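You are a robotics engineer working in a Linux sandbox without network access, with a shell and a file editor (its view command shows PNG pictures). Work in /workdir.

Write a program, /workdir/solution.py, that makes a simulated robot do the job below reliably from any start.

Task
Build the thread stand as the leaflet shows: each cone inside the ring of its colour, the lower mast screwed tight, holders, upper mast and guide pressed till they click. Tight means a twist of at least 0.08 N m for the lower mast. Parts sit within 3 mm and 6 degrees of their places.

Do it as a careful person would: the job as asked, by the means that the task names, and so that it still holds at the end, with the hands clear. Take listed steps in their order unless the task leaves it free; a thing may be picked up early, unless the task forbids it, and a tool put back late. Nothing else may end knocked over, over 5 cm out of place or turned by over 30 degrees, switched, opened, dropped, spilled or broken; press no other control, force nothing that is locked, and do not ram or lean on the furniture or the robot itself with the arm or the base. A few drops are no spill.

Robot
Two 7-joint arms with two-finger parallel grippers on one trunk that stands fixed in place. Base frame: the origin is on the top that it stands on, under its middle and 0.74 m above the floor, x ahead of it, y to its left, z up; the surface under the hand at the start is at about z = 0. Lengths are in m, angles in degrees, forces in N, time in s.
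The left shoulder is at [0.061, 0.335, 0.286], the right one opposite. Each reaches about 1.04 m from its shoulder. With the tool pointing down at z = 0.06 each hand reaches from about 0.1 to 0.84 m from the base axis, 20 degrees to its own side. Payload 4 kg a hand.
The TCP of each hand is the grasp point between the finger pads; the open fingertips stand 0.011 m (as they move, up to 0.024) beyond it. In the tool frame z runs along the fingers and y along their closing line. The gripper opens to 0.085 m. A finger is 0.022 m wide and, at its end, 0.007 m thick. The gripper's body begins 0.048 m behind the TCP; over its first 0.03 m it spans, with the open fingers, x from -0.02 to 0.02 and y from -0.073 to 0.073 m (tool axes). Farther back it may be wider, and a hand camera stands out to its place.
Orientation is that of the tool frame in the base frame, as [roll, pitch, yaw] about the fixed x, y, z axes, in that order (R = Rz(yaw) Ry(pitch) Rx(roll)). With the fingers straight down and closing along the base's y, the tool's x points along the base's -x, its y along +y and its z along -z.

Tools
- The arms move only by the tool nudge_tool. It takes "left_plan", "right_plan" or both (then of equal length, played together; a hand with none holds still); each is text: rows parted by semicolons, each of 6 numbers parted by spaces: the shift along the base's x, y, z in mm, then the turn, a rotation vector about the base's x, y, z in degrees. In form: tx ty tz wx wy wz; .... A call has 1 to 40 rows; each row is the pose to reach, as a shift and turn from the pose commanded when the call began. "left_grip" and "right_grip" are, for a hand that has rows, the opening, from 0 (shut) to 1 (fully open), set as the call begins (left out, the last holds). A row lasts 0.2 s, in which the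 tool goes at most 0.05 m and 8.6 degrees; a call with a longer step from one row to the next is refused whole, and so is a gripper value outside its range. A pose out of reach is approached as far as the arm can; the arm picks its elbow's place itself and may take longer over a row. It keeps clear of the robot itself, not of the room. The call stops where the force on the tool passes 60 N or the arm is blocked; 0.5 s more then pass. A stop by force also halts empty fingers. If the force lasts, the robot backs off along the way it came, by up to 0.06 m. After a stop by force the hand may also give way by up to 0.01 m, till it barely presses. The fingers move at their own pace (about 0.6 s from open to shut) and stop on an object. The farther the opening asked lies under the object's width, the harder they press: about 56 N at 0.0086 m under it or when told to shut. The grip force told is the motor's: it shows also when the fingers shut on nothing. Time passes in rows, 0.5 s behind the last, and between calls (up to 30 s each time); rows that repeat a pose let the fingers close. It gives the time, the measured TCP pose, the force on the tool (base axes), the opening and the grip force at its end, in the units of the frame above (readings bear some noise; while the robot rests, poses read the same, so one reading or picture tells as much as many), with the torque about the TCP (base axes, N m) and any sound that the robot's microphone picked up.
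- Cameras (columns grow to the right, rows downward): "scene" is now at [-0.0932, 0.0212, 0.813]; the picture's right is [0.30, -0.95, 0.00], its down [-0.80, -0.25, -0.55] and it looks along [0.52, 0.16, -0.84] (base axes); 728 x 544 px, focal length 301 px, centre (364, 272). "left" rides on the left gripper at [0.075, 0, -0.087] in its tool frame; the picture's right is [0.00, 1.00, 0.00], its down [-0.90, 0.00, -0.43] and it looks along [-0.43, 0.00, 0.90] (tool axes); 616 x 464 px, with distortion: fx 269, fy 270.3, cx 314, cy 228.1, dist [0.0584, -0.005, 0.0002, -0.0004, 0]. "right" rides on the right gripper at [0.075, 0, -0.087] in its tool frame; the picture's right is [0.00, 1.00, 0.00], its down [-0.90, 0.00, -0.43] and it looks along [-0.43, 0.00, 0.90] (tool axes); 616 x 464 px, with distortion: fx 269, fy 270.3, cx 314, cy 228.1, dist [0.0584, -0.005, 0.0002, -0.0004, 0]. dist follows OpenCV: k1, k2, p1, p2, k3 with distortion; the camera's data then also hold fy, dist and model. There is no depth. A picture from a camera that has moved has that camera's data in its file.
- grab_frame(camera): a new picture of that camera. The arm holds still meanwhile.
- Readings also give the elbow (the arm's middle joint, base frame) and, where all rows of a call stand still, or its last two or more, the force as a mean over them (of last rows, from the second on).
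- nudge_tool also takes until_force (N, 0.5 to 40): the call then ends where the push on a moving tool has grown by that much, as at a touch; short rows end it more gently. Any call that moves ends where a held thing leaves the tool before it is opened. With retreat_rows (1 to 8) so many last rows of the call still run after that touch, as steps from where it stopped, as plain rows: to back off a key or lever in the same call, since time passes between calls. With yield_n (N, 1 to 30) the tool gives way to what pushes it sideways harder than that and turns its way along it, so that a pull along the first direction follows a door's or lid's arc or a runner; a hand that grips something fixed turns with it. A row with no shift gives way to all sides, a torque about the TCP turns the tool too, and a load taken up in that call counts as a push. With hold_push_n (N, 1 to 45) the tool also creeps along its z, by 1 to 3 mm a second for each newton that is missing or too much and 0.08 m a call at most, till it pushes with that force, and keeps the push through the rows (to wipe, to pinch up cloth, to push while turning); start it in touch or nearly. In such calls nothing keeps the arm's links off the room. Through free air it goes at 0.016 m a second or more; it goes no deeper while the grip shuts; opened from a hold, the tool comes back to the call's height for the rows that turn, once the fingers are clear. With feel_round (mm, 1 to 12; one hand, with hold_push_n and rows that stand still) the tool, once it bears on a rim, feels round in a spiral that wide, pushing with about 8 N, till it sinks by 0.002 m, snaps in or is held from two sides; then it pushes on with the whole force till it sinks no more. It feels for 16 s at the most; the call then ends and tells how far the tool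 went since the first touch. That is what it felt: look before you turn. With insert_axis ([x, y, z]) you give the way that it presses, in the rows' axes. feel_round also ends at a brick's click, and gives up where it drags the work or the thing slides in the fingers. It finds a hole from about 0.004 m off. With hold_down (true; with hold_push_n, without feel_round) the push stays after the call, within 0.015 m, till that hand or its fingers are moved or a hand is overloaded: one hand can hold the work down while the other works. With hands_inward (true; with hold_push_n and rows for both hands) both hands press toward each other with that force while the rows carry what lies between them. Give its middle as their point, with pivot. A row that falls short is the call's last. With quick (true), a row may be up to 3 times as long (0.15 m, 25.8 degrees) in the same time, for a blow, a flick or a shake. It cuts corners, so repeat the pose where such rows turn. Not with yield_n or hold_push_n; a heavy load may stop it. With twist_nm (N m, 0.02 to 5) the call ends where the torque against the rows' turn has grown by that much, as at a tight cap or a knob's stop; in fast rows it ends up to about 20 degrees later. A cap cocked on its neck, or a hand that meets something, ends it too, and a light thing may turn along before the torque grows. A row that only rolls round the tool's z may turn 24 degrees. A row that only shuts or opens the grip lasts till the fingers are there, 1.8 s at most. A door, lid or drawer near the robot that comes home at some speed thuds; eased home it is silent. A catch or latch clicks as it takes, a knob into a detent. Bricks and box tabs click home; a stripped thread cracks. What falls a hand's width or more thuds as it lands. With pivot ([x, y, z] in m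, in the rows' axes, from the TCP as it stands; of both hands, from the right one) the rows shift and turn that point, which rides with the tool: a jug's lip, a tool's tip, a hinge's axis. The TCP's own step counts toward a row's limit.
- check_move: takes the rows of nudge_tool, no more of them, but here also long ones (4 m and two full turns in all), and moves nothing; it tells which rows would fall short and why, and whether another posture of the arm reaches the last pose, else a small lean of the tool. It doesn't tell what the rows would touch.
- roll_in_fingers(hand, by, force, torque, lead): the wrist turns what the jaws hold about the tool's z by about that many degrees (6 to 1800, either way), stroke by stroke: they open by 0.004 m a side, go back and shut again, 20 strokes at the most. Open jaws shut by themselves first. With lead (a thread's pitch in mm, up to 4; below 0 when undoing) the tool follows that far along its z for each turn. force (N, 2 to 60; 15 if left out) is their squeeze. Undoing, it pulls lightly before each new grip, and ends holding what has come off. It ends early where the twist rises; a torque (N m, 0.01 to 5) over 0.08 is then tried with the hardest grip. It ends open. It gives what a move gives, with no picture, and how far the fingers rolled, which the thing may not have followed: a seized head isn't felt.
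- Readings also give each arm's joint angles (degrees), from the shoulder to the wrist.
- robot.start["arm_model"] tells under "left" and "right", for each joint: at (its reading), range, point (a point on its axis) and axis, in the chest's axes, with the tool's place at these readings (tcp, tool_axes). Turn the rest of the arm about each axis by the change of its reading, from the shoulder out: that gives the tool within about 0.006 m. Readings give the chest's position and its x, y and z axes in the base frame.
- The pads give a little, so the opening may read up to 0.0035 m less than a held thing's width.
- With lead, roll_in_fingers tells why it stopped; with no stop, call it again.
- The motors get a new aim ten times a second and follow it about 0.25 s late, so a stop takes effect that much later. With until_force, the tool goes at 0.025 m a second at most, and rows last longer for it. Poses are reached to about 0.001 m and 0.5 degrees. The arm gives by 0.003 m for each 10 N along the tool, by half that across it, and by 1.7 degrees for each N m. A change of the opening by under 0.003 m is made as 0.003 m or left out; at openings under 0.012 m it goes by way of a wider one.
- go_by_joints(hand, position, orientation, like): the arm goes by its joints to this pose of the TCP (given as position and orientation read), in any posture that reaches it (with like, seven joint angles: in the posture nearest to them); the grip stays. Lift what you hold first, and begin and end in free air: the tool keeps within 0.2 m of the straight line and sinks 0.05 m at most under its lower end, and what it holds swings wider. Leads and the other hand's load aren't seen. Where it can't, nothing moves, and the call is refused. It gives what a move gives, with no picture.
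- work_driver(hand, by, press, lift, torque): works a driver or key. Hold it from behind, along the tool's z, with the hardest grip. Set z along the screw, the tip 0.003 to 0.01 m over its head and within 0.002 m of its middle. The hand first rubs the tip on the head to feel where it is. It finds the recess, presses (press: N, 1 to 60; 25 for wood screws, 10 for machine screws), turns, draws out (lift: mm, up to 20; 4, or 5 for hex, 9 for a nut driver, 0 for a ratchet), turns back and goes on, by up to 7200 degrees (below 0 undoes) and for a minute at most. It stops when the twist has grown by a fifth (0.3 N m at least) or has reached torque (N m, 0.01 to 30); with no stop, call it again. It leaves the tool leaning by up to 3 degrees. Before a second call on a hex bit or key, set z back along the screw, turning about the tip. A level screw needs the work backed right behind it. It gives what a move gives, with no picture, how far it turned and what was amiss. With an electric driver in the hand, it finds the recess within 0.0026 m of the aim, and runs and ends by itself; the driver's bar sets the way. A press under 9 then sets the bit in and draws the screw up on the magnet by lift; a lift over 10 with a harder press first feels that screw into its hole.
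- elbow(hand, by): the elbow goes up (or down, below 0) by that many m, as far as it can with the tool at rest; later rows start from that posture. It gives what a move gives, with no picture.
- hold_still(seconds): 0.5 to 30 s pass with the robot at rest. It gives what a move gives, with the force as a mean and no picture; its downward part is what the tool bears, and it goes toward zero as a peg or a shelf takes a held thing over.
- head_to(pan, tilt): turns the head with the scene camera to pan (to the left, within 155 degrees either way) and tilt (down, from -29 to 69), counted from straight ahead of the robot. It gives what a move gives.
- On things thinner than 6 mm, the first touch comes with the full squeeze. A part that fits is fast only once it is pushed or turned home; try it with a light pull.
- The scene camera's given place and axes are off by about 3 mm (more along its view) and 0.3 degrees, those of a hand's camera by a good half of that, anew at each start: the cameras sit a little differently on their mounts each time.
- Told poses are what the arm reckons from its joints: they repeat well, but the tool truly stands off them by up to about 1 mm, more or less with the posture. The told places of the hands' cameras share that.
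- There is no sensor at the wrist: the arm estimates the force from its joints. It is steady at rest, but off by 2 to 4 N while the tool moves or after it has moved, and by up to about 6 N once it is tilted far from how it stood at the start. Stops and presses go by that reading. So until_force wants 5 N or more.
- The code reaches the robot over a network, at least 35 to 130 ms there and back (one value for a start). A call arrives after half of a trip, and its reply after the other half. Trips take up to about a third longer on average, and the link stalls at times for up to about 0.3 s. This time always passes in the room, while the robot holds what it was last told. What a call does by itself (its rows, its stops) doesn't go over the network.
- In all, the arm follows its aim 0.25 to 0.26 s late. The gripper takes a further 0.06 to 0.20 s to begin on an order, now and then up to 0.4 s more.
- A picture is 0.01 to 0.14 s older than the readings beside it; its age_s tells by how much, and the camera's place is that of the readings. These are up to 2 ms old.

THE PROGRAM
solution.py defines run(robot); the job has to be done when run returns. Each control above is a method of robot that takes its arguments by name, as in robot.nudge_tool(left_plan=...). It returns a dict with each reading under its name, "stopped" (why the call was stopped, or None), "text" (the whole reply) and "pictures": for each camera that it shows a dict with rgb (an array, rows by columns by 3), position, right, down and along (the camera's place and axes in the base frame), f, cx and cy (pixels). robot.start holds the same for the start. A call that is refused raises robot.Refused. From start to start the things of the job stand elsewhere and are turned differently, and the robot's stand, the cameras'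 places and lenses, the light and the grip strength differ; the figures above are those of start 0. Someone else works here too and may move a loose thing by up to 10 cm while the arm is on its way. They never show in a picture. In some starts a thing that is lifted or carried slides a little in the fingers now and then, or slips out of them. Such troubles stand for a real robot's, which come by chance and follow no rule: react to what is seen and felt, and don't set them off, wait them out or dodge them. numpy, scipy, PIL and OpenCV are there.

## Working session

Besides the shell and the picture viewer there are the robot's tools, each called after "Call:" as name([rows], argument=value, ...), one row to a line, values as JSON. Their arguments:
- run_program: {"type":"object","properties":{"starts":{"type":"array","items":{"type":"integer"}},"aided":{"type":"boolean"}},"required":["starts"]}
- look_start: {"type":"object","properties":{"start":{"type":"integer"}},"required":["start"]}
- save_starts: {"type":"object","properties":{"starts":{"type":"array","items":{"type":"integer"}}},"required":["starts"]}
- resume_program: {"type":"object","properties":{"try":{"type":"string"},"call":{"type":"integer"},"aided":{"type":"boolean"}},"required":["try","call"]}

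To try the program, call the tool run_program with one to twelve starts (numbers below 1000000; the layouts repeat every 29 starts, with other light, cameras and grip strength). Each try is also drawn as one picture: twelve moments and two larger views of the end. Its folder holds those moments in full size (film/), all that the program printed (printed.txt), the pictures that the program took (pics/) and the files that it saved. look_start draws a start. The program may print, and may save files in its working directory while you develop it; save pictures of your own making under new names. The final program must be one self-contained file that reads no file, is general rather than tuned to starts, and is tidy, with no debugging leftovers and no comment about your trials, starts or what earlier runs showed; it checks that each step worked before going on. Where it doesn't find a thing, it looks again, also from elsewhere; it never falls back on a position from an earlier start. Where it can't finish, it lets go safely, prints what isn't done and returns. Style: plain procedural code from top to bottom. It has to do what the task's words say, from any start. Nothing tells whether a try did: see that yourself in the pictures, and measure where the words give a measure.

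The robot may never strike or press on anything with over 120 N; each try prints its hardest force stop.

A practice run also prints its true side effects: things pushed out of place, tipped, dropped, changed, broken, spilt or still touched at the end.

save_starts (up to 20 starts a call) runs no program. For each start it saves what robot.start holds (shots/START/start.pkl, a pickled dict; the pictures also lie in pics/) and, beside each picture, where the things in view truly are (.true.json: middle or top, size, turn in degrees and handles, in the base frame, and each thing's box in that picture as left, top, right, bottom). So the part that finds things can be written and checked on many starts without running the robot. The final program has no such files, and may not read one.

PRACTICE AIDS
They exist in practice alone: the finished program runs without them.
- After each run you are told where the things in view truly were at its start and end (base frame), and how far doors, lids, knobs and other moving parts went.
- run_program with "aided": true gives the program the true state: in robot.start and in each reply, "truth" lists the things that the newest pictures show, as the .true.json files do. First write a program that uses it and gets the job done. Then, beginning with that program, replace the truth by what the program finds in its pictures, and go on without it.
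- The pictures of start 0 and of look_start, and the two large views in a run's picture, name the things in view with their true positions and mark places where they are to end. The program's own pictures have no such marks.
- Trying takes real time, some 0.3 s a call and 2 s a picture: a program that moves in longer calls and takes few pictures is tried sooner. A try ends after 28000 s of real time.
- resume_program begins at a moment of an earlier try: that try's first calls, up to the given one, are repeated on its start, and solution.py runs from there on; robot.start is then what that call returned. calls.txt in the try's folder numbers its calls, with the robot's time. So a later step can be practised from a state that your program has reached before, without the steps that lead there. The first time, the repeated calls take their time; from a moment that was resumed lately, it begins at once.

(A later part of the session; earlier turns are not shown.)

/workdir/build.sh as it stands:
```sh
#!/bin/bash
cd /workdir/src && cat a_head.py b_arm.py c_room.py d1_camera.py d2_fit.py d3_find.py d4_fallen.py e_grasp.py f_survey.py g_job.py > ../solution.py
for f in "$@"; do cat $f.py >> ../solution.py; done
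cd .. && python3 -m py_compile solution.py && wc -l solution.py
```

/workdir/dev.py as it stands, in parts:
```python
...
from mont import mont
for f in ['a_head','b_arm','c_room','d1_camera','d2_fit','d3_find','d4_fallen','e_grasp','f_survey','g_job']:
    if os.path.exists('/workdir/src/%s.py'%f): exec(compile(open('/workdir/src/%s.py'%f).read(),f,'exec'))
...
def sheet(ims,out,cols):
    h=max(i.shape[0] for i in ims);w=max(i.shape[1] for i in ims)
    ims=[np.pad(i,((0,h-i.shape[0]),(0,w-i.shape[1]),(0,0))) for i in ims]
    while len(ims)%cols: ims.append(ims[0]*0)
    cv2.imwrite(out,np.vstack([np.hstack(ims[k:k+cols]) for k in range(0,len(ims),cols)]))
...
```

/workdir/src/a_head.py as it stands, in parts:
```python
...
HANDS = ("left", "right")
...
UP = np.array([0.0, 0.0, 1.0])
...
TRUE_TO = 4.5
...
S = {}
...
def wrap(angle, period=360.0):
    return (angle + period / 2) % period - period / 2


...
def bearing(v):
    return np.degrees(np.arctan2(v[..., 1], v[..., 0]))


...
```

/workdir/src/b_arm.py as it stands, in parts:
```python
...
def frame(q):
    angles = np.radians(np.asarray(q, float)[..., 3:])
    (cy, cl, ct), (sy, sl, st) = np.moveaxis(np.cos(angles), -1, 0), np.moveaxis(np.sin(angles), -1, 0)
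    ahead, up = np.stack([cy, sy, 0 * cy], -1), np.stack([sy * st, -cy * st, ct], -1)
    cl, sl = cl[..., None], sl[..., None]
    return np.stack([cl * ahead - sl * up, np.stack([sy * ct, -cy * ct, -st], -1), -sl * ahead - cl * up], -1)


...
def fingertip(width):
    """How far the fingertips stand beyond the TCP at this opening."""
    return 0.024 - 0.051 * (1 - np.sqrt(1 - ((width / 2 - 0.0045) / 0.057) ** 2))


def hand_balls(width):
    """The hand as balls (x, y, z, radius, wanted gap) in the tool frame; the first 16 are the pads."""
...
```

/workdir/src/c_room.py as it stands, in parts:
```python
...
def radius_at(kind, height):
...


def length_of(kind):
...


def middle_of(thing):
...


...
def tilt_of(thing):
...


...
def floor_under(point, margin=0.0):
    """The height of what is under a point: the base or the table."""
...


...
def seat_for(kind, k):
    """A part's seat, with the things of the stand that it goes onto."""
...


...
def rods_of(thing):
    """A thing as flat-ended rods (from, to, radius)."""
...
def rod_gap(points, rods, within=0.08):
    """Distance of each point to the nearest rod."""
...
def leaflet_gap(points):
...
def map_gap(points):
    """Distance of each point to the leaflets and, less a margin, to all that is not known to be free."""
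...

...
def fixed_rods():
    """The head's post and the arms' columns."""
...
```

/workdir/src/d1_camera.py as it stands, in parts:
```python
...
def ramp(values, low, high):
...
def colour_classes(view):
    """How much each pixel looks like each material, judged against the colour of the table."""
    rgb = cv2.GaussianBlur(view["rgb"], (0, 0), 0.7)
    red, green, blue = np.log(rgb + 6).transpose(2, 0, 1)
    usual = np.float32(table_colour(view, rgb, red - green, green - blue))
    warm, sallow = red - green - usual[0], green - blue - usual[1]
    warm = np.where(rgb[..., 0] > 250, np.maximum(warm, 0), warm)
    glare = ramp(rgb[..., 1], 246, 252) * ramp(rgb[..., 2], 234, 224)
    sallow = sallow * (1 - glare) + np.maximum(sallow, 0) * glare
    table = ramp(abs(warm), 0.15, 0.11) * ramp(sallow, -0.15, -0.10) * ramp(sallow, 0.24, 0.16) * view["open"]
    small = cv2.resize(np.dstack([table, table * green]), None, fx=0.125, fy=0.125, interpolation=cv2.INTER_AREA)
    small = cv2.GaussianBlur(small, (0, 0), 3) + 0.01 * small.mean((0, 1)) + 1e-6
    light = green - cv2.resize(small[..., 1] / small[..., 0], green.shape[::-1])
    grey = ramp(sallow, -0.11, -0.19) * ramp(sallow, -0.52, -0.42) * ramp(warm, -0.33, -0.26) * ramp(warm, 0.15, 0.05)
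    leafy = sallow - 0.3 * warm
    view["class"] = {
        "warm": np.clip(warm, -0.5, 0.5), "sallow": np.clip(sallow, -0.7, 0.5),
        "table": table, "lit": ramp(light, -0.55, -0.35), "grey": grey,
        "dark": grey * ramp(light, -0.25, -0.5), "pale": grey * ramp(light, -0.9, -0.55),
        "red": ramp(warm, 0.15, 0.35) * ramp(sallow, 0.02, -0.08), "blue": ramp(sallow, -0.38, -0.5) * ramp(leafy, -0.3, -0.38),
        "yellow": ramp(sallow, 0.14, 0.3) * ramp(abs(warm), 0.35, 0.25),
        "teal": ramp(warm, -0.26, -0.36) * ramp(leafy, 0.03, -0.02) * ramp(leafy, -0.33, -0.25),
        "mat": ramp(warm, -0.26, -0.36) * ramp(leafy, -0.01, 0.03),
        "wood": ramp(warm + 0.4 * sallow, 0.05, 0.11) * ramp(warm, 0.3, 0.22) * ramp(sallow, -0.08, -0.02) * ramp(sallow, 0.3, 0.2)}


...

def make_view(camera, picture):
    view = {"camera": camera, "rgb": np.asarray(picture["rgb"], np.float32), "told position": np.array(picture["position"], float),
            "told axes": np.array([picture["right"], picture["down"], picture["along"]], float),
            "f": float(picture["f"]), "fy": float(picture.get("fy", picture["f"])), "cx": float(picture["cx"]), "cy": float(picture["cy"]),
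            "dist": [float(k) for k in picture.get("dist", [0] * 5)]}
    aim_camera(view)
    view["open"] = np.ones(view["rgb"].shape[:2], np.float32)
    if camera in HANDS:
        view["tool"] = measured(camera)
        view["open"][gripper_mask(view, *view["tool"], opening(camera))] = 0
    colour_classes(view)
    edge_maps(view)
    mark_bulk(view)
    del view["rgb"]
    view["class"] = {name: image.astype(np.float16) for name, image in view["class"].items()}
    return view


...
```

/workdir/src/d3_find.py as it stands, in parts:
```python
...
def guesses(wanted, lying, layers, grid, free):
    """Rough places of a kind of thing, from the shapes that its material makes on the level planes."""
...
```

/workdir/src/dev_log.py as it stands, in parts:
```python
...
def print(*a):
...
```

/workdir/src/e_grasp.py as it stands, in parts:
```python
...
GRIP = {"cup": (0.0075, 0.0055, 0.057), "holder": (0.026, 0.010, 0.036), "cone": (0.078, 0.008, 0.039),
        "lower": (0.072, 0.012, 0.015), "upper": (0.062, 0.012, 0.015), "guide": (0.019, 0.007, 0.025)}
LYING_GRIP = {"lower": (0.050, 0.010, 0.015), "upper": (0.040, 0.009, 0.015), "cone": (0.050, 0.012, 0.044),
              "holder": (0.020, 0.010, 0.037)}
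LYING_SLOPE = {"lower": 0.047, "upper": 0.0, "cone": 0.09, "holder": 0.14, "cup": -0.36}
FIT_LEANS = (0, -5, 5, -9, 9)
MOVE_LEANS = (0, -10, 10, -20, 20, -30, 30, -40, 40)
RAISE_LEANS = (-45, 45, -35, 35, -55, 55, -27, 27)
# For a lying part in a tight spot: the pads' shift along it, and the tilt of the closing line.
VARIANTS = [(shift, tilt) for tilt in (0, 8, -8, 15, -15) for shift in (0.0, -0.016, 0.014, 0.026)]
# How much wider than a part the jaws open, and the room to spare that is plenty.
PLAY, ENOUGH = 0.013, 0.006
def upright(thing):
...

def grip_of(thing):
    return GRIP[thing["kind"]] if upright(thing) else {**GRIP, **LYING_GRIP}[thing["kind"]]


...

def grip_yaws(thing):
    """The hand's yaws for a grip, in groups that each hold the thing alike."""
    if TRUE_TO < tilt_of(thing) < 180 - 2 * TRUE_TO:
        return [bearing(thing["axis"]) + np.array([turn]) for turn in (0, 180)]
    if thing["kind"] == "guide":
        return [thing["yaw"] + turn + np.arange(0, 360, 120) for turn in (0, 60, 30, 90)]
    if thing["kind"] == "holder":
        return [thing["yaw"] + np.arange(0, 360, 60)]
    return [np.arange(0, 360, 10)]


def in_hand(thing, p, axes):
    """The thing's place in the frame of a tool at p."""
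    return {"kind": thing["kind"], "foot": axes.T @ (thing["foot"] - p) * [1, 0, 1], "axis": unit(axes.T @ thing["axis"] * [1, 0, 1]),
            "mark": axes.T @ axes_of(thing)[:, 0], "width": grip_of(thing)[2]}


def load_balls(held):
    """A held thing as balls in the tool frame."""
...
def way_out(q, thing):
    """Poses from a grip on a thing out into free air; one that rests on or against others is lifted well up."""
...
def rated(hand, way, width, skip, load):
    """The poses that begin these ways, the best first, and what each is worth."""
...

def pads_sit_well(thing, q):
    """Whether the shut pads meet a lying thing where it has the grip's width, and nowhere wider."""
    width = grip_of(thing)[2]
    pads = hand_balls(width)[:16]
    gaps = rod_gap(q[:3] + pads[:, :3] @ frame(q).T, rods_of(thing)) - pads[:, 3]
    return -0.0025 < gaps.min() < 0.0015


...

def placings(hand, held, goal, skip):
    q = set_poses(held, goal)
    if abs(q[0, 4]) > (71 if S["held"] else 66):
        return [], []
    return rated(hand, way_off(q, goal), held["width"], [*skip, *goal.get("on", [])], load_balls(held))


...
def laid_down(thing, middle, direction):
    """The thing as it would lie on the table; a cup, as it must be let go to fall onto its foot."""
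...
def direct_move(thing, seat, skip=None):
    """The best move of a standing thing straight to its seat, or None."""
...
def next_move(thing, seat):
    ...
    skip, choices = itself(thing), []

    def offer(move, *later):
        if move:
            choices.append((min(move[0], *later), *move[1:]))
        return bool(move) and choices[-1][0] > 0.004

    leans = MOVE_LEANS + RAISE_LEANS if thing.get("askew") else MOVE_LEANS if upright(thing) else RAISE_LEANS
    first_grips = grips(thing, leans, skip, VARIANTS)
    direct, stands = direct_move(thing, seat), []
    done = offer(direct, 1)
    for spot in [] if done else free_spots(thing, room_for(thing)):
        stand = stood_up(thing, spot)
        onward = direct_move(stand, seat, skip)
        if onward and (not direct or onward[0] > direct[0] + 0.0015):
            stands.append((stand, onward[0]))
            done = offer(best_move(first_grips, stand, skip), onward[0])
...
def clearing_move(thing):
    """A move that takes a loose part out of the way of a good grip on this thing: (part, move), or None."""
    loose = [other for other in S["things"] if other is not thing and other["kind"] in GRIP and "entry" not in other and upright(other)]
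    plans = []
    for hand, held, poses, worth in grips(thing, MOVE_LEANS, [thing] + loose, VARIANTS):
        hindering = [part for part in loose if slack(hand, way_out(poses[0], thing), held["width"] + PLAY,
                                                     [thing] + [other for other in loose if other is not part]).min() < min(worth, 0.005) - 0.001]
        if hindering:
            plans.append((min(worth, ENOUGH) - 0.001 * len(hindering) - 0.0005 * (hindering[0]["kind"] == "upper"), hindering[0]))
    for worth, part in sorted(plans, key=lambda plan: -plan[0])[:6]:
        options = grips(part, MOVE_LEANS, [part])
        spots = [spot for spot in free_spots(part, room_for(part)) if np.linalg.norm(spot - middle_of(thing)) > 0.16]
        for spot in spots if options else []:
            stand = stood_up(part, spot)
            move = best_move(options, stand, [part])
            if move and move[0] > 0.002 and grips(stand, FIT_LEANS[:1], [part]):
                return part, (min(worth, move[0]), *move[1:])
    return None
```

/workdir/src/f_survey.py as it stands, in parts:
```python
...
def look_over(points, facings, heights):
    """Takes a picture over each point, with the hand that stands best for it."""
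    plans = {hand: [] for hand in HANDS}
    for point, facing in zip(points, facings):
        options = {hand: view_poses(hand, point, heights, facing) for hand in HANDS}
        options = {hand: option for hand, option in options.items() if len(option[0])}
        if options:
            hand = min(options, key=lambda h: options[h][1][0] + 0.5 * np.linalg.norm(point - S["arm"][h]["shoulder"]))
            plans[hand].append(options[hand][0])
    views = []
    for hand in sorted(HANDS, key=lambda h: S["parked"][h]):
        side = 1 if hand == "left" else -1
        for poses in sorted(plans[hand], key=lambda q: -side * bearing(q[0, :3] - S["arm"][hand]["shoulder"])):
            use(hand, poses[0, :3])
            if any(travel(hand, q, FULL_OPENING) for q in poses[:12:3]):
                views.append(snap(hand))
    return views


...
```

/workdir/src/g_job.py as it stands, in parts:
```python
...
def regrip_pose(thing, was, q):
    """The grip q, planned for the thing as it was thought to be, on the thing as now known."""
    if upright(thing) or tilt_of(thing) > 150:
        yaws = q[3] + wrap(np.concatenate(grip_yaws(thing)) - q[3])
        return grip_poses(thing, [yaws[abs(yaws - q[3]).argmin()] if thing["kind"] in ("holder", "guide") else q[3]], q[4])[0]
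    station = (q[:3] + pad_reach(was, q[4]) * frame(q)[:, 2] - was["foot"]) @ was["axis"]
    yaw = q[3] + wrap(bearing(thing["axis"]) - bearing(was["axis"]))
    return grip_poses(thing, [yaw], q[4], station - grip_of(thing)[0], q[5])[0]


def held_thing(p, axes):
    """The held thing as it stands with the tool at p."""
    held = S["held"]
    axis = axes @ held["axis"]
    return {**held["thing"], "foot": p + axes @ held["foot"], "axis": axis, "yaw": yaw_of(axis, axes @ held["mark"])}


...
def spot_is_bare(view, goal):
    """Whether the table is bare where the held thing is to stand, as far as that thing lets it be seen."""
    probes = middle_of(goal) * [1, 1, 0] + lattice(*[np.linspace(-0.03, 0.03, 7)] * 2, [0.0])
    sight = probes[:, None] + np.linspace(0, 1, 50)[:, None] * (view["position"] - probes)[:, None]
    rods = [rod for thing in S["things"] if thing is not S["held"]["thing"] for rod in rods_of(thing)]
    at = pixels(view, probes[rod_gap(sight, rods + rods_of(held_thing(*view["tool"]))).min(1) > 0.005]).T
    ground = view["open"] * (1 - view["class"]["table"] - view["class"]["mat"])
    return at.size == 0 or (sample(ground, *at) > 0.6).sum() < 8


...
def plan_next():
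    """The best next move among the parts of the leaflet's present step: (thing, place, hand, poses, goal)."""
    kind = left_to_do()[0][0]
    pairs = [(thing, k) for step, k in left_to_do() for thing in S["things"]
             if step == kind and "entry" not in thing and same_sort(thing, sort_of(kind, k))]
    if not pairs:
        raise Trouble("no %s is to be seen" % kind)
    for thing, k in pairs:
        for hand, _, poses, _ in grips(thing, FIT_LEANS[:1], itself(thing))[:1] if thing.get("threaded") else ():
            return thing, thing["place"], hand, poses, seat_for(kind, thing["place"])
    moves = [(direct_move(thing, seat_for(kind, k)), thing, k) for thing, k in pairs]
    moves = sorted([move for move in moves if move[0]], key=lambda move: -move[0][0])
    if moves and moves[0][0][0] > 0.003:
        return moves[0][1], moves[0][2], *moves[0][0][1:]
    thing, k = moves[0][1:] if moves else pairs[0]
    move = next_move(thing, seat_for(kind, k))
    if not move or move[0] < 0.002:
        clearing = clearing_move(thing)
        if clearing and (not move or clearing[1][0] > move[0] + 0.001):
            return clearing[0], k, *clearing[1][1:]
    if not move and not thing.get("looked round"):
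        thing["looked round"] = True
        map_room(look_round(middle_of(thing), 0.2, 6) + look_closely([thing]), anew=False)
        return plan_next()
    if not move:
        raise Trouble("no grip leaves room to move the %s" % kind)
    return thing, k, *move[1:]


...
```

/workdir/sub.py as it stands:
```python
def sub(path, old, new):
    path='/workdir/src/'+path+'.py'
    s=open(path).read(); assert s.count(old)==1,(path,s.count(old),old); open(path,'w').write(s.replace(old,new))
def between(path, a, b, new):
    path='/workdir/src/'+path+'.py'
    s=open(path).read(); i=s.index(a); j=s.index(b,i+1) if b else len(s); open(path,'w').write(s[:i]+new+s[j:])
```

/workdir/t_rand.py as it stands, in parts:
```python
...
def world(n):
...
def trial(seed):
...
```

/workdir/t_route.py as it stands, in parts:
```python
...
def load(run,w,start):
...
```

```bash
cd /workdir && cat > q.py <<'E'
from sub import *
between('e_grasp','LYING_GRIP = {','LYING_SLOPE','''# The same for a part that lies, with other heights at which the pads may meet it in a tight spot.
LYING_GRIP = {"lower": ((0.050, 0.034, 0.064, 0.076), 0.010), "upper": ((0.040, 0.024, 0.054, 0.066), 0.009),
              "cone": ((0.050, 0.034, 0.064, 0.078), 0.012), "holder": ((0.020, 0.030, 0.012), 0.010)}
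''')
between('e_grasp','# For a lying part in a tight spot','# How much wider','''TILTS = (0, 8, -8, 15, -15)
''')
between('e_grasp','def grip_of(thing):','def grip_yaws','''def lies(thing):
    return not upright(thing) and thing["kind"] in LYING_GRIP


def grip_of(thing, height=None):
    if not lies(thing):
        return GRIP[thing["kind"]]
    heights, depth = LYING_GRIP[thing["kind"]]
    height = heights[0] if height is None else height
    return height, depth, 2 * radius_at(thing["kind"], height - 0.008)


def pad_reach(thing, lean):
    """How far beyond the TCP the part's axis is to pass the pads."""
    _, depth, width = grip_of(thing)
    return fingertip(width) - depth - 0.006 * abs(np.sin(np.radians(lean)))


def gripped_at(thing, p, axes):
    """The height on a thing at which the pads of a tool at p meet it."""
    lean = np.degrees(np.arctan2(-axes[2, 0], -axes[2, 2]))
    return (p + pad_reach(thing, lean) * axes[:, 2] - thing["foot"]) @ thing["axis"]


def grip_poses(thing, yaws, lean, height=None, tilt=0.0):
    """Poses that take the thing between the pads, with the fingertips off the floor and off a guide's arms."""
    height, _, width = grip_of(thing, height)
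    point, q = thing["foot"] + height * thing["axis"], np.zeros((len(yaws), 6))
    q[:, 3], q[:, 4], q[:, 5] = yaws, lean, tilt
    q[:, :3] = point - pad_reach(thing, lean) * frame(q)[..., 2]
    floors = [(UP, floor_under(point) + 0.0018)] + [(thing["axis"], thing["foot"] @ thing["axis"] + 0.010)] * (thing["kind"] == "guide")
    for up, level in floors:
        least = level + abs(up @ frame(q)) @ [0.011, (width + PLAY) / 2 + 0.005, fingertip(width)]
        q[:, :3] += np.maximum(least - q[:, :3] @ up, 0)[:, None] * up
    return q


''')
sub('e_grasp','''"width": grip_of(thing)[2]}''','''"width": grip_of(thing, gripped_at(thing, p, axes))[2]}''')
between('e_grasp','def pads_sit_well','def placings','''def pads_sit_well(held):
    """Whether the shut pads reach past a lying thing's axis, and meet it nowhere wider than the grip."""
    width, kind = held["width"], held["kind"]
    pads = hand_balls(width)[:16]
    heights = (pads[:, :3] - held["foot"]) @ held["axis"]
    out = np.linalg.norm(pads[:, :3] - held["foot"] - heights[:, None] * held["axis"], axis=1) - pads[:, 3]
    x, _, z = (held["foot"] + np.arange(0, length_of(kind), 0.001)[:, None] * held["axis"]).T
    between = (abs(x) < 0.011) & (z < fingertip(width) - 0.001)
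    return between.sum() >= 6 and (out - radius_at(kind, heights - 0.003)).min() > -0.0025


def grips(thing, leans, skip, varied=False):
    """The ways of holding a thing that leave room: (hand, held, poses, worth)."""
    usual, found = grip_of(thing)[0], []
    variants = list(itertools.product(TILTS, LYING_GRIP[thing["kind"]][0])) if varied and lies(thing) else [(0, usual)]
    for hand, lean, yaws in itertools.product(HANDS, leans, grip_yaws(thing)):
        options = []
        for tilt, height in variants:
            q = grip_poses(thing, yaws, lean, height, tilt)
            held = in_hand(thing, q[0, :3], frame(q[0]))
            if (tilt or height != usual) and not pads_sit_well(held) or thing["kind"] == "guide" and held["axis"][2] > -0.75:
                continue
            poses, worth = rated(hand, way_out(q, thing), held["width"], skip, load_balls(held))
            if len(poses):
                options.append((hand, held, poses, worth[0] - 6e-5 * abs(tilt) - 0.01 * abs(height - usual)))
                if worth[0] > ENOUGH - 0.001:
                    break
        found += sorted(options, key=lambda option: -option[3])[:1]
    return sorted(found, key=lambda option: -option[3])


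''')
s=open('src/e_grasp.py').read().replace('skip, VARIANTS)','skip, varied=True)').replace('loose, VARIANTS)','loose, varied=True)');open('src/e_grasp.py','w').write(s)
between('g_job','    station = (q[:3]','def held_thing','''    yaw = q[3] + wrap(bearing(thing["axis"]) - bearing(was["axis"]))
    return grip_poses(thing, [yaw], q[4], gripped_at(was, q[:3], frame(q)), q[5])[0]


''')
sub('g_job','''    width = grip_of(thing)[2]
''','''    width = in_hand(thing, poses[0, :3], frame(poses[0]))["width"]
''')
E
python3 q.py; grep -n "VARIANTS\|lies\b" src/*.py; cat > q2.py <<'E'
from t_rand import *
world(0)
for kind in ('lower','upper','cone','holder'):
    th=[t for t in S['things'] if t['kind']==kind][0]
    l=laid_down(th,np.array([0.6,0.6,0]),0)
    for lean in (0,20,45,-45,55,-55):
        row=[]
        for tilt in (0,8,15):
            s=''
            for h in LYING_GRIP[kind][0]:
                q=grip_poses(l,[0.0],lean,h,tilt)[0];held=in_hand(l,q[:3],frame(q))
                s+='%s%.0f/%.0f '%('+' if pads_sit_well(held) else '-',1000*gripped_at(l,q[:3],frame(q)),1000*held['width'])
            row.append(s)
        print(kind,lean,' | '.join(row))
E
python3 q2.py
```

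```text
src/c_room.py:134:    """How far each point lies outside what is sure to be table: the span of all that was seen standing on it."""
src/d2_fit.py:24:    """The rims of a turned shape and its sides as they show from the eye. A bright rod that lies
src/d2_fit.py:141:    """How far along each normal the nearest strong edge lies, and its weight."""
src/d3_find.py:48:    """The image's mean where a shape's gap lies in one range, less its mean where it lies in another."""
src/d3_find.py:248:            for lies in (False, True) if sort["kind"] == "lower" and not lying else (lying,):
src/d3_find.py:249:                for guess in guesses(sort, lies, layers, grid, free) if not lies or sort["kind"] in LYING_GRIP else []:
src/e_grasp.py:9:# The same for a part that lies, with other heights at which the pads may meet it in a tight spot.
src/e_grasp.py:25:def lies(thing):
src/e_grasp.py:30:    if not lies(thing):
src/e_grasp.py:163:    variants = list(itertools.product(TILTS, LYING_GRIP[thing["kind"]][0])) if varied and lies(thing) else [(0, usual)]
src/g_job.py:123:    """The pose nearest to q that brings the held thing, as it now lies in the fingers, to the goal."""
lower 0 +50/15 +34/15 +64/15 +76/15  | +50/15 +34/15 +64/15 +76/15  | +50/15 +34/15 +64/15 +76/15 
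lower 20 +50/15 +34/15 +64/15 +76/15  | +50/15 +34/15 +64/15 +75/15  | +49/15 +33/15 +63/15 -75/15 
lower 45 +50/15 +34/15 +63/15 +75/15  | +49/15 +33/15 +63/15 +75/15  | +49/15 +33/15 +63/15 -75/15 
lower -45 +50/15 +34/15 +63/15 +75/15  | +49/15 +33/15 +63/15 +75/15  | +49/15 +33/15 +63/15 -75/15 
lower 55 +50/15 +34/15 +64/15 +75/15  | +49/15 +33/15 +63/15 +75/15  | +49/15 +33/15 +63/15 -75/15 
lower -55 +50/15 +34/15 +64/15 +75/15  | +49/15 +33/15 +63/15 +75/15  | +49/15 +33/15 -63/15 -75/15 
upper 0 +40/15 +24/15 +54/15 +66/15  | +40/15 +24/15 +54/15 +66/15  | +40/15 +24/15 +54/15 +66/15 
upper 20 +40/15 +24/15 +54/15 +66/15  | +40/15 +24/15 +54/15 +66/15  | -40/15 -24/15 -54/15 -66/15 
upper 45 +40/15 +24/15 +54/15 +66/15  | -40/15 -24/15 -54/15 -66/15  | -40/15 -24/15 -54/15 -66/15 
upper -45 +40/15 +24/15 +54/15 +66/15  | -40/15 -24/15 -54/15 -66/15  | -40/15 -24/15 -54/15 -66/15 
upper 55 +40/15 +24/15 +54/15 +66/15  | +40/15 +24/15 +54/15 +66/15  | -40/15 -24/15 -54/15 -66/15 
upper -55 +40/15 +24/15 +54/15 +66/15  | +40/15 +24/15 +54/15 +66/15  | -40/15 -24/15 -54/15 -66/15 
cone 0 +50/45 +34/48 +64/42 +78/39  | +50/45 +34/48 +64/42 +78/39  | +50/45 +34/48 +64/42 +78/39 
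cone 20 +50/45 +34/48 +64/42 +78/39  | +50/45 +34/48 +64/42 +78/39  | +49/45 +34/48 +63/42 +77/40 
cone 45 +50/45 +34/48 +64/42 +78/39  | +50/45 +34/48 +63/42 +77/40  | +49/45 +33/48 +63/42 +77/40 
cone -45 +50/45 +34/48 +64/42 +78/39  | +50/45 +34/48 +63/42 +77/40  | +49/45 +33/48 +63/42 +77/40 
cone 55 +50/45 +34/48 +64/42 +78/39  | +50/45 +34/48 +64/42 +77/40  | +49/45 +33/48 +63/42 +77/40 
cone -55 +50/45 +34/48 +64/42 +78/39  | +50/45 +34/48 +64/42 +77/40  | +49/45 +33/48 +63/42 +77/40 
holder 0 +20/37 +30/34 +12/39  | +20/37 +30/34 +12/39  | +20/37 +29/35 +12/39 
holder 20 +20/37 +30/34 +12/39  | +19/37 +29/35 +12/39  | +19/37 +29/35 +11/39 
holder 45 +20/37 +29/35 +12/39  | +19/37 +29/35 +11/39  | +19/37 +28/35 +11/39 
holder -45 +20/37 +29/35 +12/39  | +19/37 +29/35 +11/39  | +19/37 +28/35 +11/39 
holder 55 +20/37 +29/35 +12/39  | +19/37 +29/35 +11/39  | +19/37 +28/35 +11/39 
holder -55 +20/37 +29/35 +12/39  | +19/37 +29/35 +11/39  | +19/37 +28/35 +11/39 
```

```bash
cd /workdir && cat > q.py <<'E'
from sub import *
sub('e_grasp','between.sum() >= 6','between.sum() >= 3')
sub('e_grasp','''def grip_poses(thing''','''def pad_drop(q, width, up=UP):
    """How far under the TCP the lowest corner of the pads is as they open from this width."""
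    return abs(up @ frame(q)) @ [0.011, (width + PLAY) / 2 + 0.005, fingertip(width)]


def grip_poses(thing''')
sub('e_grasp','''        least = level + abs(up @ frame(q)) @ [0.011, (width + PLAY) / 2 + 0.005, fingertip(width)]
        q[:, :3] += np.maximum(least - q[:, :3] @ up, 0)[:, None] * up
''','''        q[:, :3] += np.maximum(level + pad_drop(q, width, up) - q[:, :3] @ up, 0)[:, None] * up
''')
sub('e_grasp','''    if abs(q[0, 4]) > (71 if S["held"] else 66):
        return [], []
''','''    steepest, lowest = (71, -0.004) if S["held"] else (66, -0.001)
    if abs(q[0, 4]) > steepest or q[0, 2] - pad_drop(q[0], held["width"]) < lowest:
        return [], []
''')
sub('d3_find','''            for lies in (False, True) if sort["kind"] == "lower" and not lying else (lying,):
                for guess in guesses(sort, lies, layers, grid, free) if not lies or sort["kind"] in LYING_GRIP else []:''','''            for flat in (False, True) if sort["kind"] == "lower" and not lying else (lying,):
                for guess in guesses(sort, flat, layers, grid, free) if not flat or sort["kind"] in LYING_GRIP else []:''')
E
python3 q.py; (python3 t_rand.py 0 45 > tmp/r0.txt & python3 t_rand.py 45 90 > tmp/r1.txt; wait); cat tmp/r0.txt tmp/r1.txt
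```

```text
45 clear 1 cpu 172 [(13, 1, 'upper', '', 'NONE', 10), (25, 1, 'cone', '', 'NONE', 9), (30, 11, 'lower', '', 'NONE', 7), (33, 22, 'upper', '', 'NONE', 9)]
45 clear 0 cpu 218 [(55, 20, 'upper', 'base', 'NONE', 10), (58, 24, 'cone', '', 'NONE', 8), (72, 0, 'upper', 'base', 'NONE', 10)]
```

```bash
cd /workdir && cat > q2.py <<'E'
import t_rand
from t_rand import *
ims=[]
def nm(th,seat):
    c=middle_of(th);N=330;s=0.5/N
    g=np.stack(np.meshgrid(c[0]+0.25-s*np.arange(N),c[1]+0.25-s*np.arange(N),indexing='ij'),-1);im=np.full((N,N,3),255,np.uint8)
    P=lambda z:np.concatenate([g,np.full((N,N,1),z)],-1)
    for z,col in ((0.2,(230,230,200)),(0.1,(200,200,160)),(0.03,(160,160,120))): im[map_gap(P(z))<0]=col
    im[leaflet_gap(P(0.002))<0]//=2
    for t in sorted(S['things'],key=lambda t:t is th):
        m=np.min([rod_gap(P(z),rods_of(t)) for z in (0.006,0.02,0.03,0.05)],0)<0
        im[m]=(0,0,255) if t is th else (200,220,240) if t['kind']=='base' else (0,160,0)
    im[rod_gap(P(0.05),fixed_rods())<0]=(255,0,0)
    G=[len(grips(th,L,[th],True)) for L in (RAISE_LEANS,MOVE_LEANS)]
    cv2.putText(im,'%s %s %.2f %.2f'%(th['kind'],G,*c[:2]),(3,14),0,0.5,(0,0,0));im[:,-1]=0;im[-1]=0;ims.append(im);return (1,)
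t_rand.next_move=nm
for s in (13,25,30,33,55,58,72): trial(s)
sheet(ims,'tmp/a.png',4)
E
python3 q2.py
```

```text
(no output)
```

View /workdir/tmp/a.png

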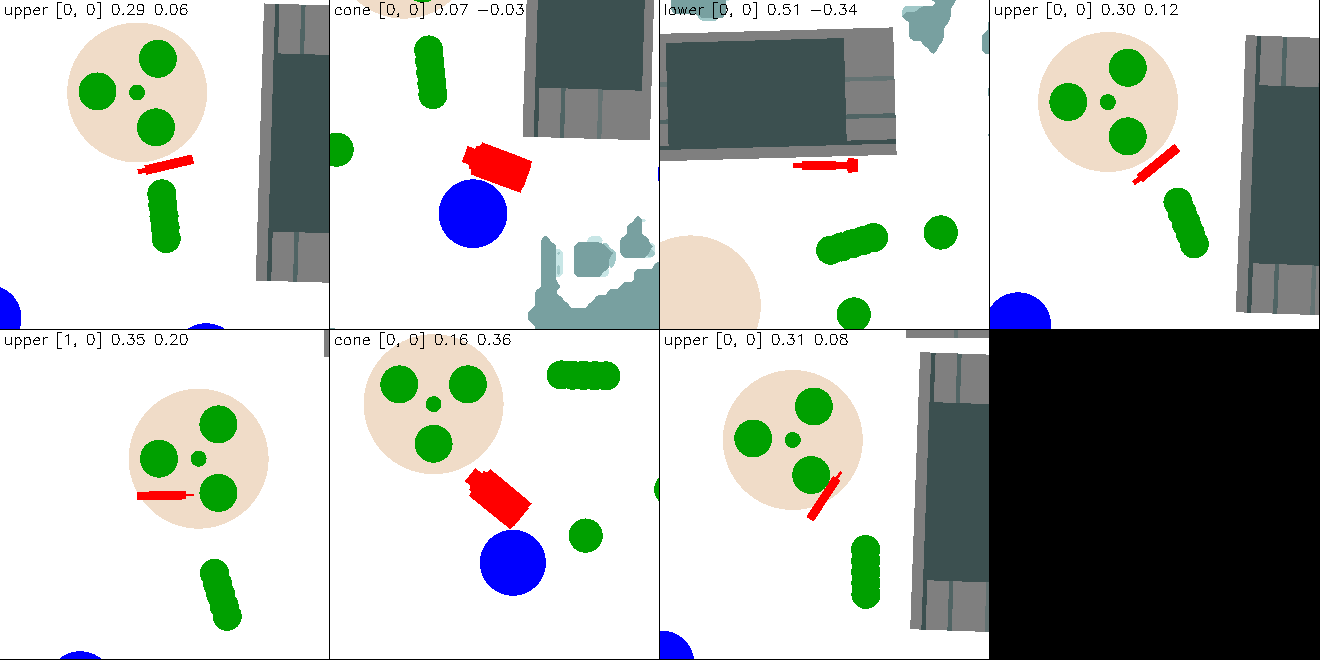

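```bash
cd /workdir && cat > q.py <<'E'
from sub import *
sub('g_job','''    moves = [(direct_move(thing, seat_for(kind, k)), thing, k) for thing, k in pairs]
''','''    pairs = [(thing, k) for thing, k in pairs if tilt_of(thing) > TRUE_TO or floor_under(thing["foot"])] or pairs
    moves = [(direct_move(thing, seat_for(kind, k)), thing, k) for thing, k in pairs]
''')
sub('d1_camera','''        "table": table, "lit": ramp(light, -0.55, -0.35), "grey": grey,''','''        "table": table, "lit": ramp(light, -0.55, -0.35), "grey": grey, "washed": ramp(rgb[..., 1], 246, 252),''')
sub('g_job','''    ground = view["open"] * (1 - view["class"]["table"] - view["class"]["mat"])
''','''    ground = view["open"] * (1 - view["class"]["table"] - view["class"]["mat"] - view["class"]["washed"])
''')
sub('d1_camera','''def make_view(camera, picture):''','''def dazzled(picture):
    """Whether a camera takes in so much light that the table is as white to it as paper."""
    rgb = np.asarray(picture["rgb"])
    return bool((rgb[:len(rgb) // 2].min(-1) > 240).mean() > 0.55)


def make_view(camera, picture):''')
sub('f_survey','''            hand = min(options, key=lambda h: options[h][1][0] + 0.5 * np.linalg.norm(point - S["arm"][h]["shoulder"]))
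''','''            hand = min(options, key=lambda h: options[h][1][0] + 0.5 * np.linalg.norm(point - S["arm"][h]["shoulder"])
                       + 10 * dazzled(S["robot"].start["pictures"][h]))
''')
E
python3 q.py; cat > q2.py <<'E'
from t_route import *
import pickle
print([ (d,c) for d in sorted(glob.glob('shots/*'))+['runs/025_start30'] for c in HANDS if dazzled({'rgb':cv2.imread('%s/pics/000_%s.png'%(d,c))})], sorted([round(float((cv2.imread('%s/pics/000_%s.png'%(d,c))[:232].min(-1)>240).mean()),2) for d in sorted(glob.glob('shots/*'))+['runs/025_start30'] for c in HANDS])[-5:])
print(pickle.load(open('shots/3/start.pkl','rb'))['pictures'].keys())
def look_round(*a): return []
def look_closely(*a): return []
def map_room(*a,**k): pass
for run,st in (('024_start38',38),('024_start43',43),('024_start48',48)):
    n=max(int(f.split('world')[1][:-4]) for f in glob.glob('runs/%s/world*.pkl'%run))
    for w in range(max(1,n-4),n+1):
        load(run,w,st)
        try: r=plan_next();print(run,w,len(S['built']),r[0]['kind'],'%.0f'%tilt_of(r[0]),r[2],r[3][0],'entry' in r[4])
        except Trouble as e: print(run,w,len(S['built']),e)
E
python3 q2.py & python3 t_plan.py 0 1 2 4 6 7 11 20 21 22 24 27; wait
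```

```text
0 lower_ l +0>-1 6/7; lower~ l +35>-57 7/7; holder~ l -20>-20 7/7; guide~ l +40>+40 7/7
1 lower~ r +35>-58 6/6; holder~ l -20>-20 7/7
2 lower_ r +30t-8>+28 6/6 5s; lower~ l -35t-8>+57 6/7
4 cone~ r +20>+20 7/7 5s; lower~ r +45t8>-48 6/7
6 lower_ r -20t-15>-18 5/7 8s; lower~ l +35>-57 7/7; cup~ r +30>+30 7/7; cone~ r +40>+40 7/7
[('runs/025_start30', 'right')] [0.04, 0.08, 0.09, 0.29, 0.83]
dict_keys(['scene', 'right', 'left'])
024_start38 8 4 holder 93 left [  0.4922   0.0261   0.0306 -48.3315 -10.       0.    ] False
024_start38 9 5 holder 93 right [  0.4922   0.0261   0.0303 -48.6332 -10.       0.    ] False
024_start38 10 6 no grip leaves room to move the holder
024_start38 11 6 no grip leaves room to move the holder
024_start38 12 6 no grip leaves room to move the holder
024_start43 10 7 cone 95 right [ 0.2312 -0.207   0.0303 63.8548 10.      0.    ] False
024_start43 11 8 cone 95 right [ 0.2243 -0.2208  0.0286 63.9397 20.      0.    ] False
7 lower~ l +35t15>-58 6/6
11 lower~ r +27t-8>-65 6/6; holder~ r +40>+40 5/7
20 lower~ l +45t-8>-44 6/7; cone l +9>+9 7/7; cone~ l +40>+40 5/7; guide~ l -20>-20 7/7
21 lower_ l +10>+8 6/7; lower~ l +27>-65 7/6; guide~ l -20>-20 7/7
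22 lower~ r +35>-57 6/6; cone~ l +40>+40 7/7; guide~ l -20>-20 7/7
24 lower_ r +0>-2 7/7 4s; lower~ r -35>+57 6/7; cup~ l +30>+30 7/7; cup l +9>+9 7/6; cone~ l +40>+40 7/7
27 upper~ r +40>+40 6/7 7s; lower~ r +35>-53 6/6; cup~ r +30>+30 7/7Traceback (most recent call last):
  File "/workdir/q2.py", line 12, in <module>
    try: r=plan_next();print(run,w,len(S['built']),r[0]['kind'],'%.0f'%tilt_of(r[0]),r[2],r[3][0],'entry' in r[4])
           ~~~~~~~~~^^
  File "g_job", line 318, in plan_next
  File "f_survey", line 59, in look_round
  File "f_survey", line 32, in look_over
    x,y=int((p[0]-box[0]+.5)*s),int((p[1]-box[1]+.5)*s)
               ^^^^^^^^^^^^^^^^^^^^^^^^^^^^^^^^^^^^^^^^
    if 0<=x<im.shape[1]-1 and 0<=y<im.shape[0]-1: im[y:y+2,x:x+2]=(0,255,0)
    ^^^^^^^^^^^^^^^^^^^^^^^^^^^^^^^^^^^^^^^^^^^^^^^^^^^^^^^^^^^^^^^
  File "f_survey", line 33, in <lambda>
    if 0<=x<im.shape[1]-1 and 0<=y<im.shape[0]-1: im[y:y+2,x:x+2]=(0,255,0)
                                  ^^^^^^^^^^
KeyError: 'robot'
```

```bash
cd /workdir && ls runs/025_start35 && sed -n 78,86p runs/025_start35/calls.txt | cut -c1-300; grep -c . runs/025_start35/log.txt; grep -h "WRIST\|REFUSED\|CAUGHT\|CRASH" runs/025_*/log.txt | cut -c1-220; grep -h "SEATED" runs/025_*/log.txt | awk '{print $4,$6,$7}' | sort | awk '{k=$1; if(!(k in m)||$2<m[k])m[k]=$2; n[k]++} END{for(k in m)print k,n[k],m[k]}'; grep -h " press " runs/025_*/log.txt | awk '{printf "%s/%s/%s ",$4,$5,$6}'; echo; grep -h " sink " runs/025_*/log.txt | awk '{printf "%s ",$4}'
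```

```text
calls.txt
film
film.png
holds.pkl
log.txt
pics
printed.txt
solution.py
world1.pkl
world2.pkl
78 177.7 s nudge_tool
79 179.7 s nudge_tool
80 179.7 s grab_frame
81 183.5 s check_move
82 187.3 s nudge_tool
83 187.3 s check_move
84 189.3 s nudge_tool
85 195.2 s go_by_joints
86 195.2 s grab_frame
160
guide 5 0.61
lower 5 0.57
upper 5 0.62
holder 15 0.46
cup 15 0.69
cone 15 0.62
-1.6/snap/F27 0.0/snap/F24 -0.3/snap/F26 -0.8/snap/F29 -0.4/snap/F35 0.8/snap/F27 2.4/snap/F21 0.3/snap/F30 -0.6/snap/F32 -5.7/snap/F42 0.1/snap/F16 -0.0/snap/F24 0.4/snap/F17 -0.3/snap/F29 -0.1/snap/F27 -0.0/snap/F26 0.3/snap/F17 0.3/snap/F22 -0.3/snap/F29 0.4/snap/F23 0.4/snap/F27 0.3/snap/F23 0.6/snap/F25 -0.2/snap/F26 -0.2/snap/F25 
4.8 0.3 0.2 -0.3 29.0 16.8 24.0 9.2 2.3 0.0 -0.5 1.0 1.1 5.1 -0.0 -0.1 0.3 17.6 23.4 24.7 6.9 0.6 8.2 0.9 7.3 0.9 12.9 1.4 1.9 6.0 0.1 -0.2 0.2 16.7 23.9 24.4 -0.3 0.2 7.7 0.3 1.4 1.6 5.4 0.4 -0.1 -0.3 22.0 24.4 26.5 0.1 0.1 0.1 1.1 1.6 5.0 -0.2 0.2 -0.1 23.4 23.6 25.3 -0.0 7.9 0.7 -0.0 1.0 1.2 
```

```bash
cd /workdir && ./build.sh && cat > q.py <<'E'
import ast,re,collections
s=open('solution.py').read();t=ast.parse(s)
names=[n.name for n in t.body if isinstance(n,(ast.FunctionDef,ast.ClassDef))]
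for n in t.body:
    if isinstance(n,ast.Assign): names+=[x.id for x in ast.walk(n.targets[0]) if isinstance(x,ast.Name)]
uses=collections.Counter(x.id for x in ast.walk(t) if isinstance(x,ast.Name) and isinstance(x.ctx,ast.Load))
print('unused',[n for n in names if not uses[n]],'dups',[n for n,c in collections.Counter(names).items() if c>1])
top=set(names)
for f in t.body:
    if isinstance(f,ast.FunctionDef):
        st={x.id for x in ast.walk(f) if isinstance(x,ast.Name) and isinstance(x.ctx,ast.Store)}|{a.arg for a in f.args.args}
        ld={x.id for x in ast.walk(f) if isinstance(x,ast.Name) and isinstance(x.ctx,ast.Load)}
        if st-ld-{'_'}: print(f.name,'unused locals',st-ld-{'_'})
        if st&top: print(f.name,'shadows',st&top)
L=s.split('\n');print(collections.Counter(min(len(l)//10*10,160) for l in L if len(l)>=110))
print([i for i in range(len(L)-3) if L[i].startswith(('def ','# ---')) and not (L[i-1]=='' and L[i-2]=='') and not L[i-1].startswith('#')])
print(sorted(set(re.findall(r'S\["([^"]+)"\]',s))))
print([f.name for f in t.body if isinstance(f,ast.FunctionDef) and not ast.get_docstring(f) and len(f.body)>3])
E
python3 q.py; python3 -c "import black" ; python3 -c "import pyflakes"; python3 -c "import autopep8"
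```

```text
2228 solution.py
unused ['run'] dups []
rod_gap shadows {'within'}
slack unused locals {'roll'}
lying_places shadows {'line'}
Counter({110: 92, 120: 32, 130: 28, 140: 8})
[79, 738, 1658]
['aim', 'arm', 'base', 'built', 'doubted', 'ground', 'held', 'held last at', 'leaflets', 'mount', 'parked', 'reading', 'robot', 'room', 'seen', 'shunned', 'sounds', 'stood', 'table colours', 'things', 'unclicked']
['frame', 'make_view', 'grip_of', 'placings', 'run']Traceback (most recent call last):
  File "<string>", line 1, in <module>
    import black
ModuleNotFoundError: No module named 'black'
Traceback (most recent call last):
  File "<string>", line 1, in <module>
    import pyflakes
ModuleNotFoundError: No module named 'pyflakes'
Traceback (most recent call last):
  File "<string>", line 1, in <module>
    import autopep8
ModuleNotFoundError: No module named 'autopep8'
```

```bash
cd /workdir && cp -r src tmp/src_bak7 && awk 'length>120 {print FILENAME":"FNR":"length}' src/[a-g]*_*.py | grep -v dev_ | sed 's/src\///' | tr '\n' ' '
```

```text
a_head.py:25:133 b_arm.py:22:128 c_room.py:57:132 c_room.py:63:122 c_room.py:121:139 c_room.py:245:134 c_room.py:297:140 d1_camera.py:69:133 d1_camera.py:70:132 d1_camera.py:84:121 d1_camera.py:89:128 d1_camera.py:116:128 d1_camera.py:120:132 d1_camera.py:139:131 d1_camera.py:141:139 d2_fit.py:54:124 d2_fit.py:73:121 d2_fit.py:88:127 d2_fit.py:103:128 d2_fit.py:111:136 d3_find.py:32:139 d3_find.py:36:127 d3_find.py:62:135 d3_find.py:104:127 d3_find.py:121:124 d3_find.py:170:136 d3_find.py:178:128 d3_find.py:183:146 d3_find.py:204:125 d3_find.py:213:138 d3_find.py:215:124 d3_find.py:241:140 d3_find.py:260:130 d3_find.py:267:124 d3_find.py:288:132 d4_fallen.py:16:127 d4_fallen.py:23:135 d4_fallen.py:25:141 d4_fallen.py:34:134 d4_fallen.py:39:141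 d4_fallen.py:54:126 d4_fallen.py:64:140 d4_fallen.py:78:130 e_grasp.py:60:136 e_grasp.py:79:134 e_grasp.py:95:122 e_grasp.py:173:125 e_grasp.py:294:136 e_grasp.py:298:146 e_grasp.py:300:130 f_survey.py:12:124 f_survey.py:53:128 f_survey.py:91:128 f_survey.py:92:139 f_survey.py:104:137 f_survey.py:121:144 f_survey.py:129:137 f_survey.py:174:127 g_job.py:27:126 g_job.py:53:132 g_job.py:69:132 g_job.py:173:123 g_job.py:364:125 g_job.py:366:121 g_job.py:371:121 
```

```bash
cd /workdir && cat > wrap.py <<'E'
import tokenize,io,ast,sys,glob
W=120
def fix(src):
    left=[]
    for _ in range(400):
        L=src.split('\n');todo=[i for i,l in enumerate(L) if len(l)>W and l not in left]
        if not todo: break
        row=todo[0]+1;stack=[];cands=[];prev=None
        for t in tokenize.generate_tokens(io.StringIO(src).readline):
            if t.start[0]>row: break
            if t.start[0]==row and stack and prev and prev.end[0]==row and t.type not in (tokenize.NL,tokenize.NEWLINE):
                kind=0 if t.string=='for' else 0.5 if t.string in('if','else','and','or') else 1 if prev.string==',' else 2 if t.string in '+-&|' and L[row-1][t.end[1]]==' ' else 3 if t.string in '*/@<>' and L[row-1][t.end[1]]==' ' else None
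                if kind is not None:
                    head=L[row-1][:t.start[1]].rstrip();tail=' '*(stack[-1]+1)+L[row-1][t.start[1]:]
                    if len(head)<=W: cands.append((4*len(stack)+kind+6*(len(tail)>W)-len(head)/200+3*(len(tail.strip())<12),head,tail))
            if t.type==tokenize.OP and t.string in '([{': stack.append(t.start[1])
            if t.type==tokenize.OP and t.string in ')]}': stack.pop()
            prev=t
        if not cands: left.append(L[row-1]);continue
        _,head,tail=min(cands);L[row-1:row]=[head,tail];print(head+'\n'+tail) if len(tail)-len(tail.lstrip())>58 else None;src='\n'.join(L)
    return src,left
for f in sorted(glob.glob('src/[a-g]*_*.py')):
    if 'dev_' in f: continue
    s=open(f).read();n,left=fix(s);assert ast.dump(ast.parse(s))==ast.dump(ast.parse(n))
    for l in left: print('LEFT',f,l)
    if len(sys.argv)>1: open(f,'w').write(n)
E
python3 wrap.py
```

```text
        if sought and len(doubts) < len(missing) + 1 and thing["likeness"] > 0.08 and not overlaps(thing, found
                                                                                                   + built + doubts):
    offsets, bare = lattice(*[CELL * np.arange(-27, 28)] * 2, [0]).reshape(55, 55, 3), S["seen"][:, :,
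                                                                                                 0].astype(np.float32)
LEFT src/d3_find.py     """What the views show, on the mean, of each material on a level plane; `blank` views that show nothing count with them."""
            volumes[-1].append((free * (175 + 100 * sample(response - 0.25, u, v))).astype(np.uint8).reshape([len(side)]
                                                                                                             * 3))
                for sort in missing if thing["kind"] == "spot" else [sort for sort in sorts_among(wanted[1:])
                                                                     if same_sort(sort, thing)]:
        if doubted or thing["kind"] in ("base", "block", "lower") or "entry" in thing or any(thing is other
                                                                                             for other in skip):
        if other is not thing and other["kind"] != "base" and "entry" not in other and np.linalg.norm(other["foot"]
                                                                                                      - q[:3]) < 0.13:
LEFT src/g_job.py     while left_to_do() and moves.count(len(S["built"])) < MOST_MOVES and troubles.count(len(S["built"])) < MOST_TROUBLES:
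```

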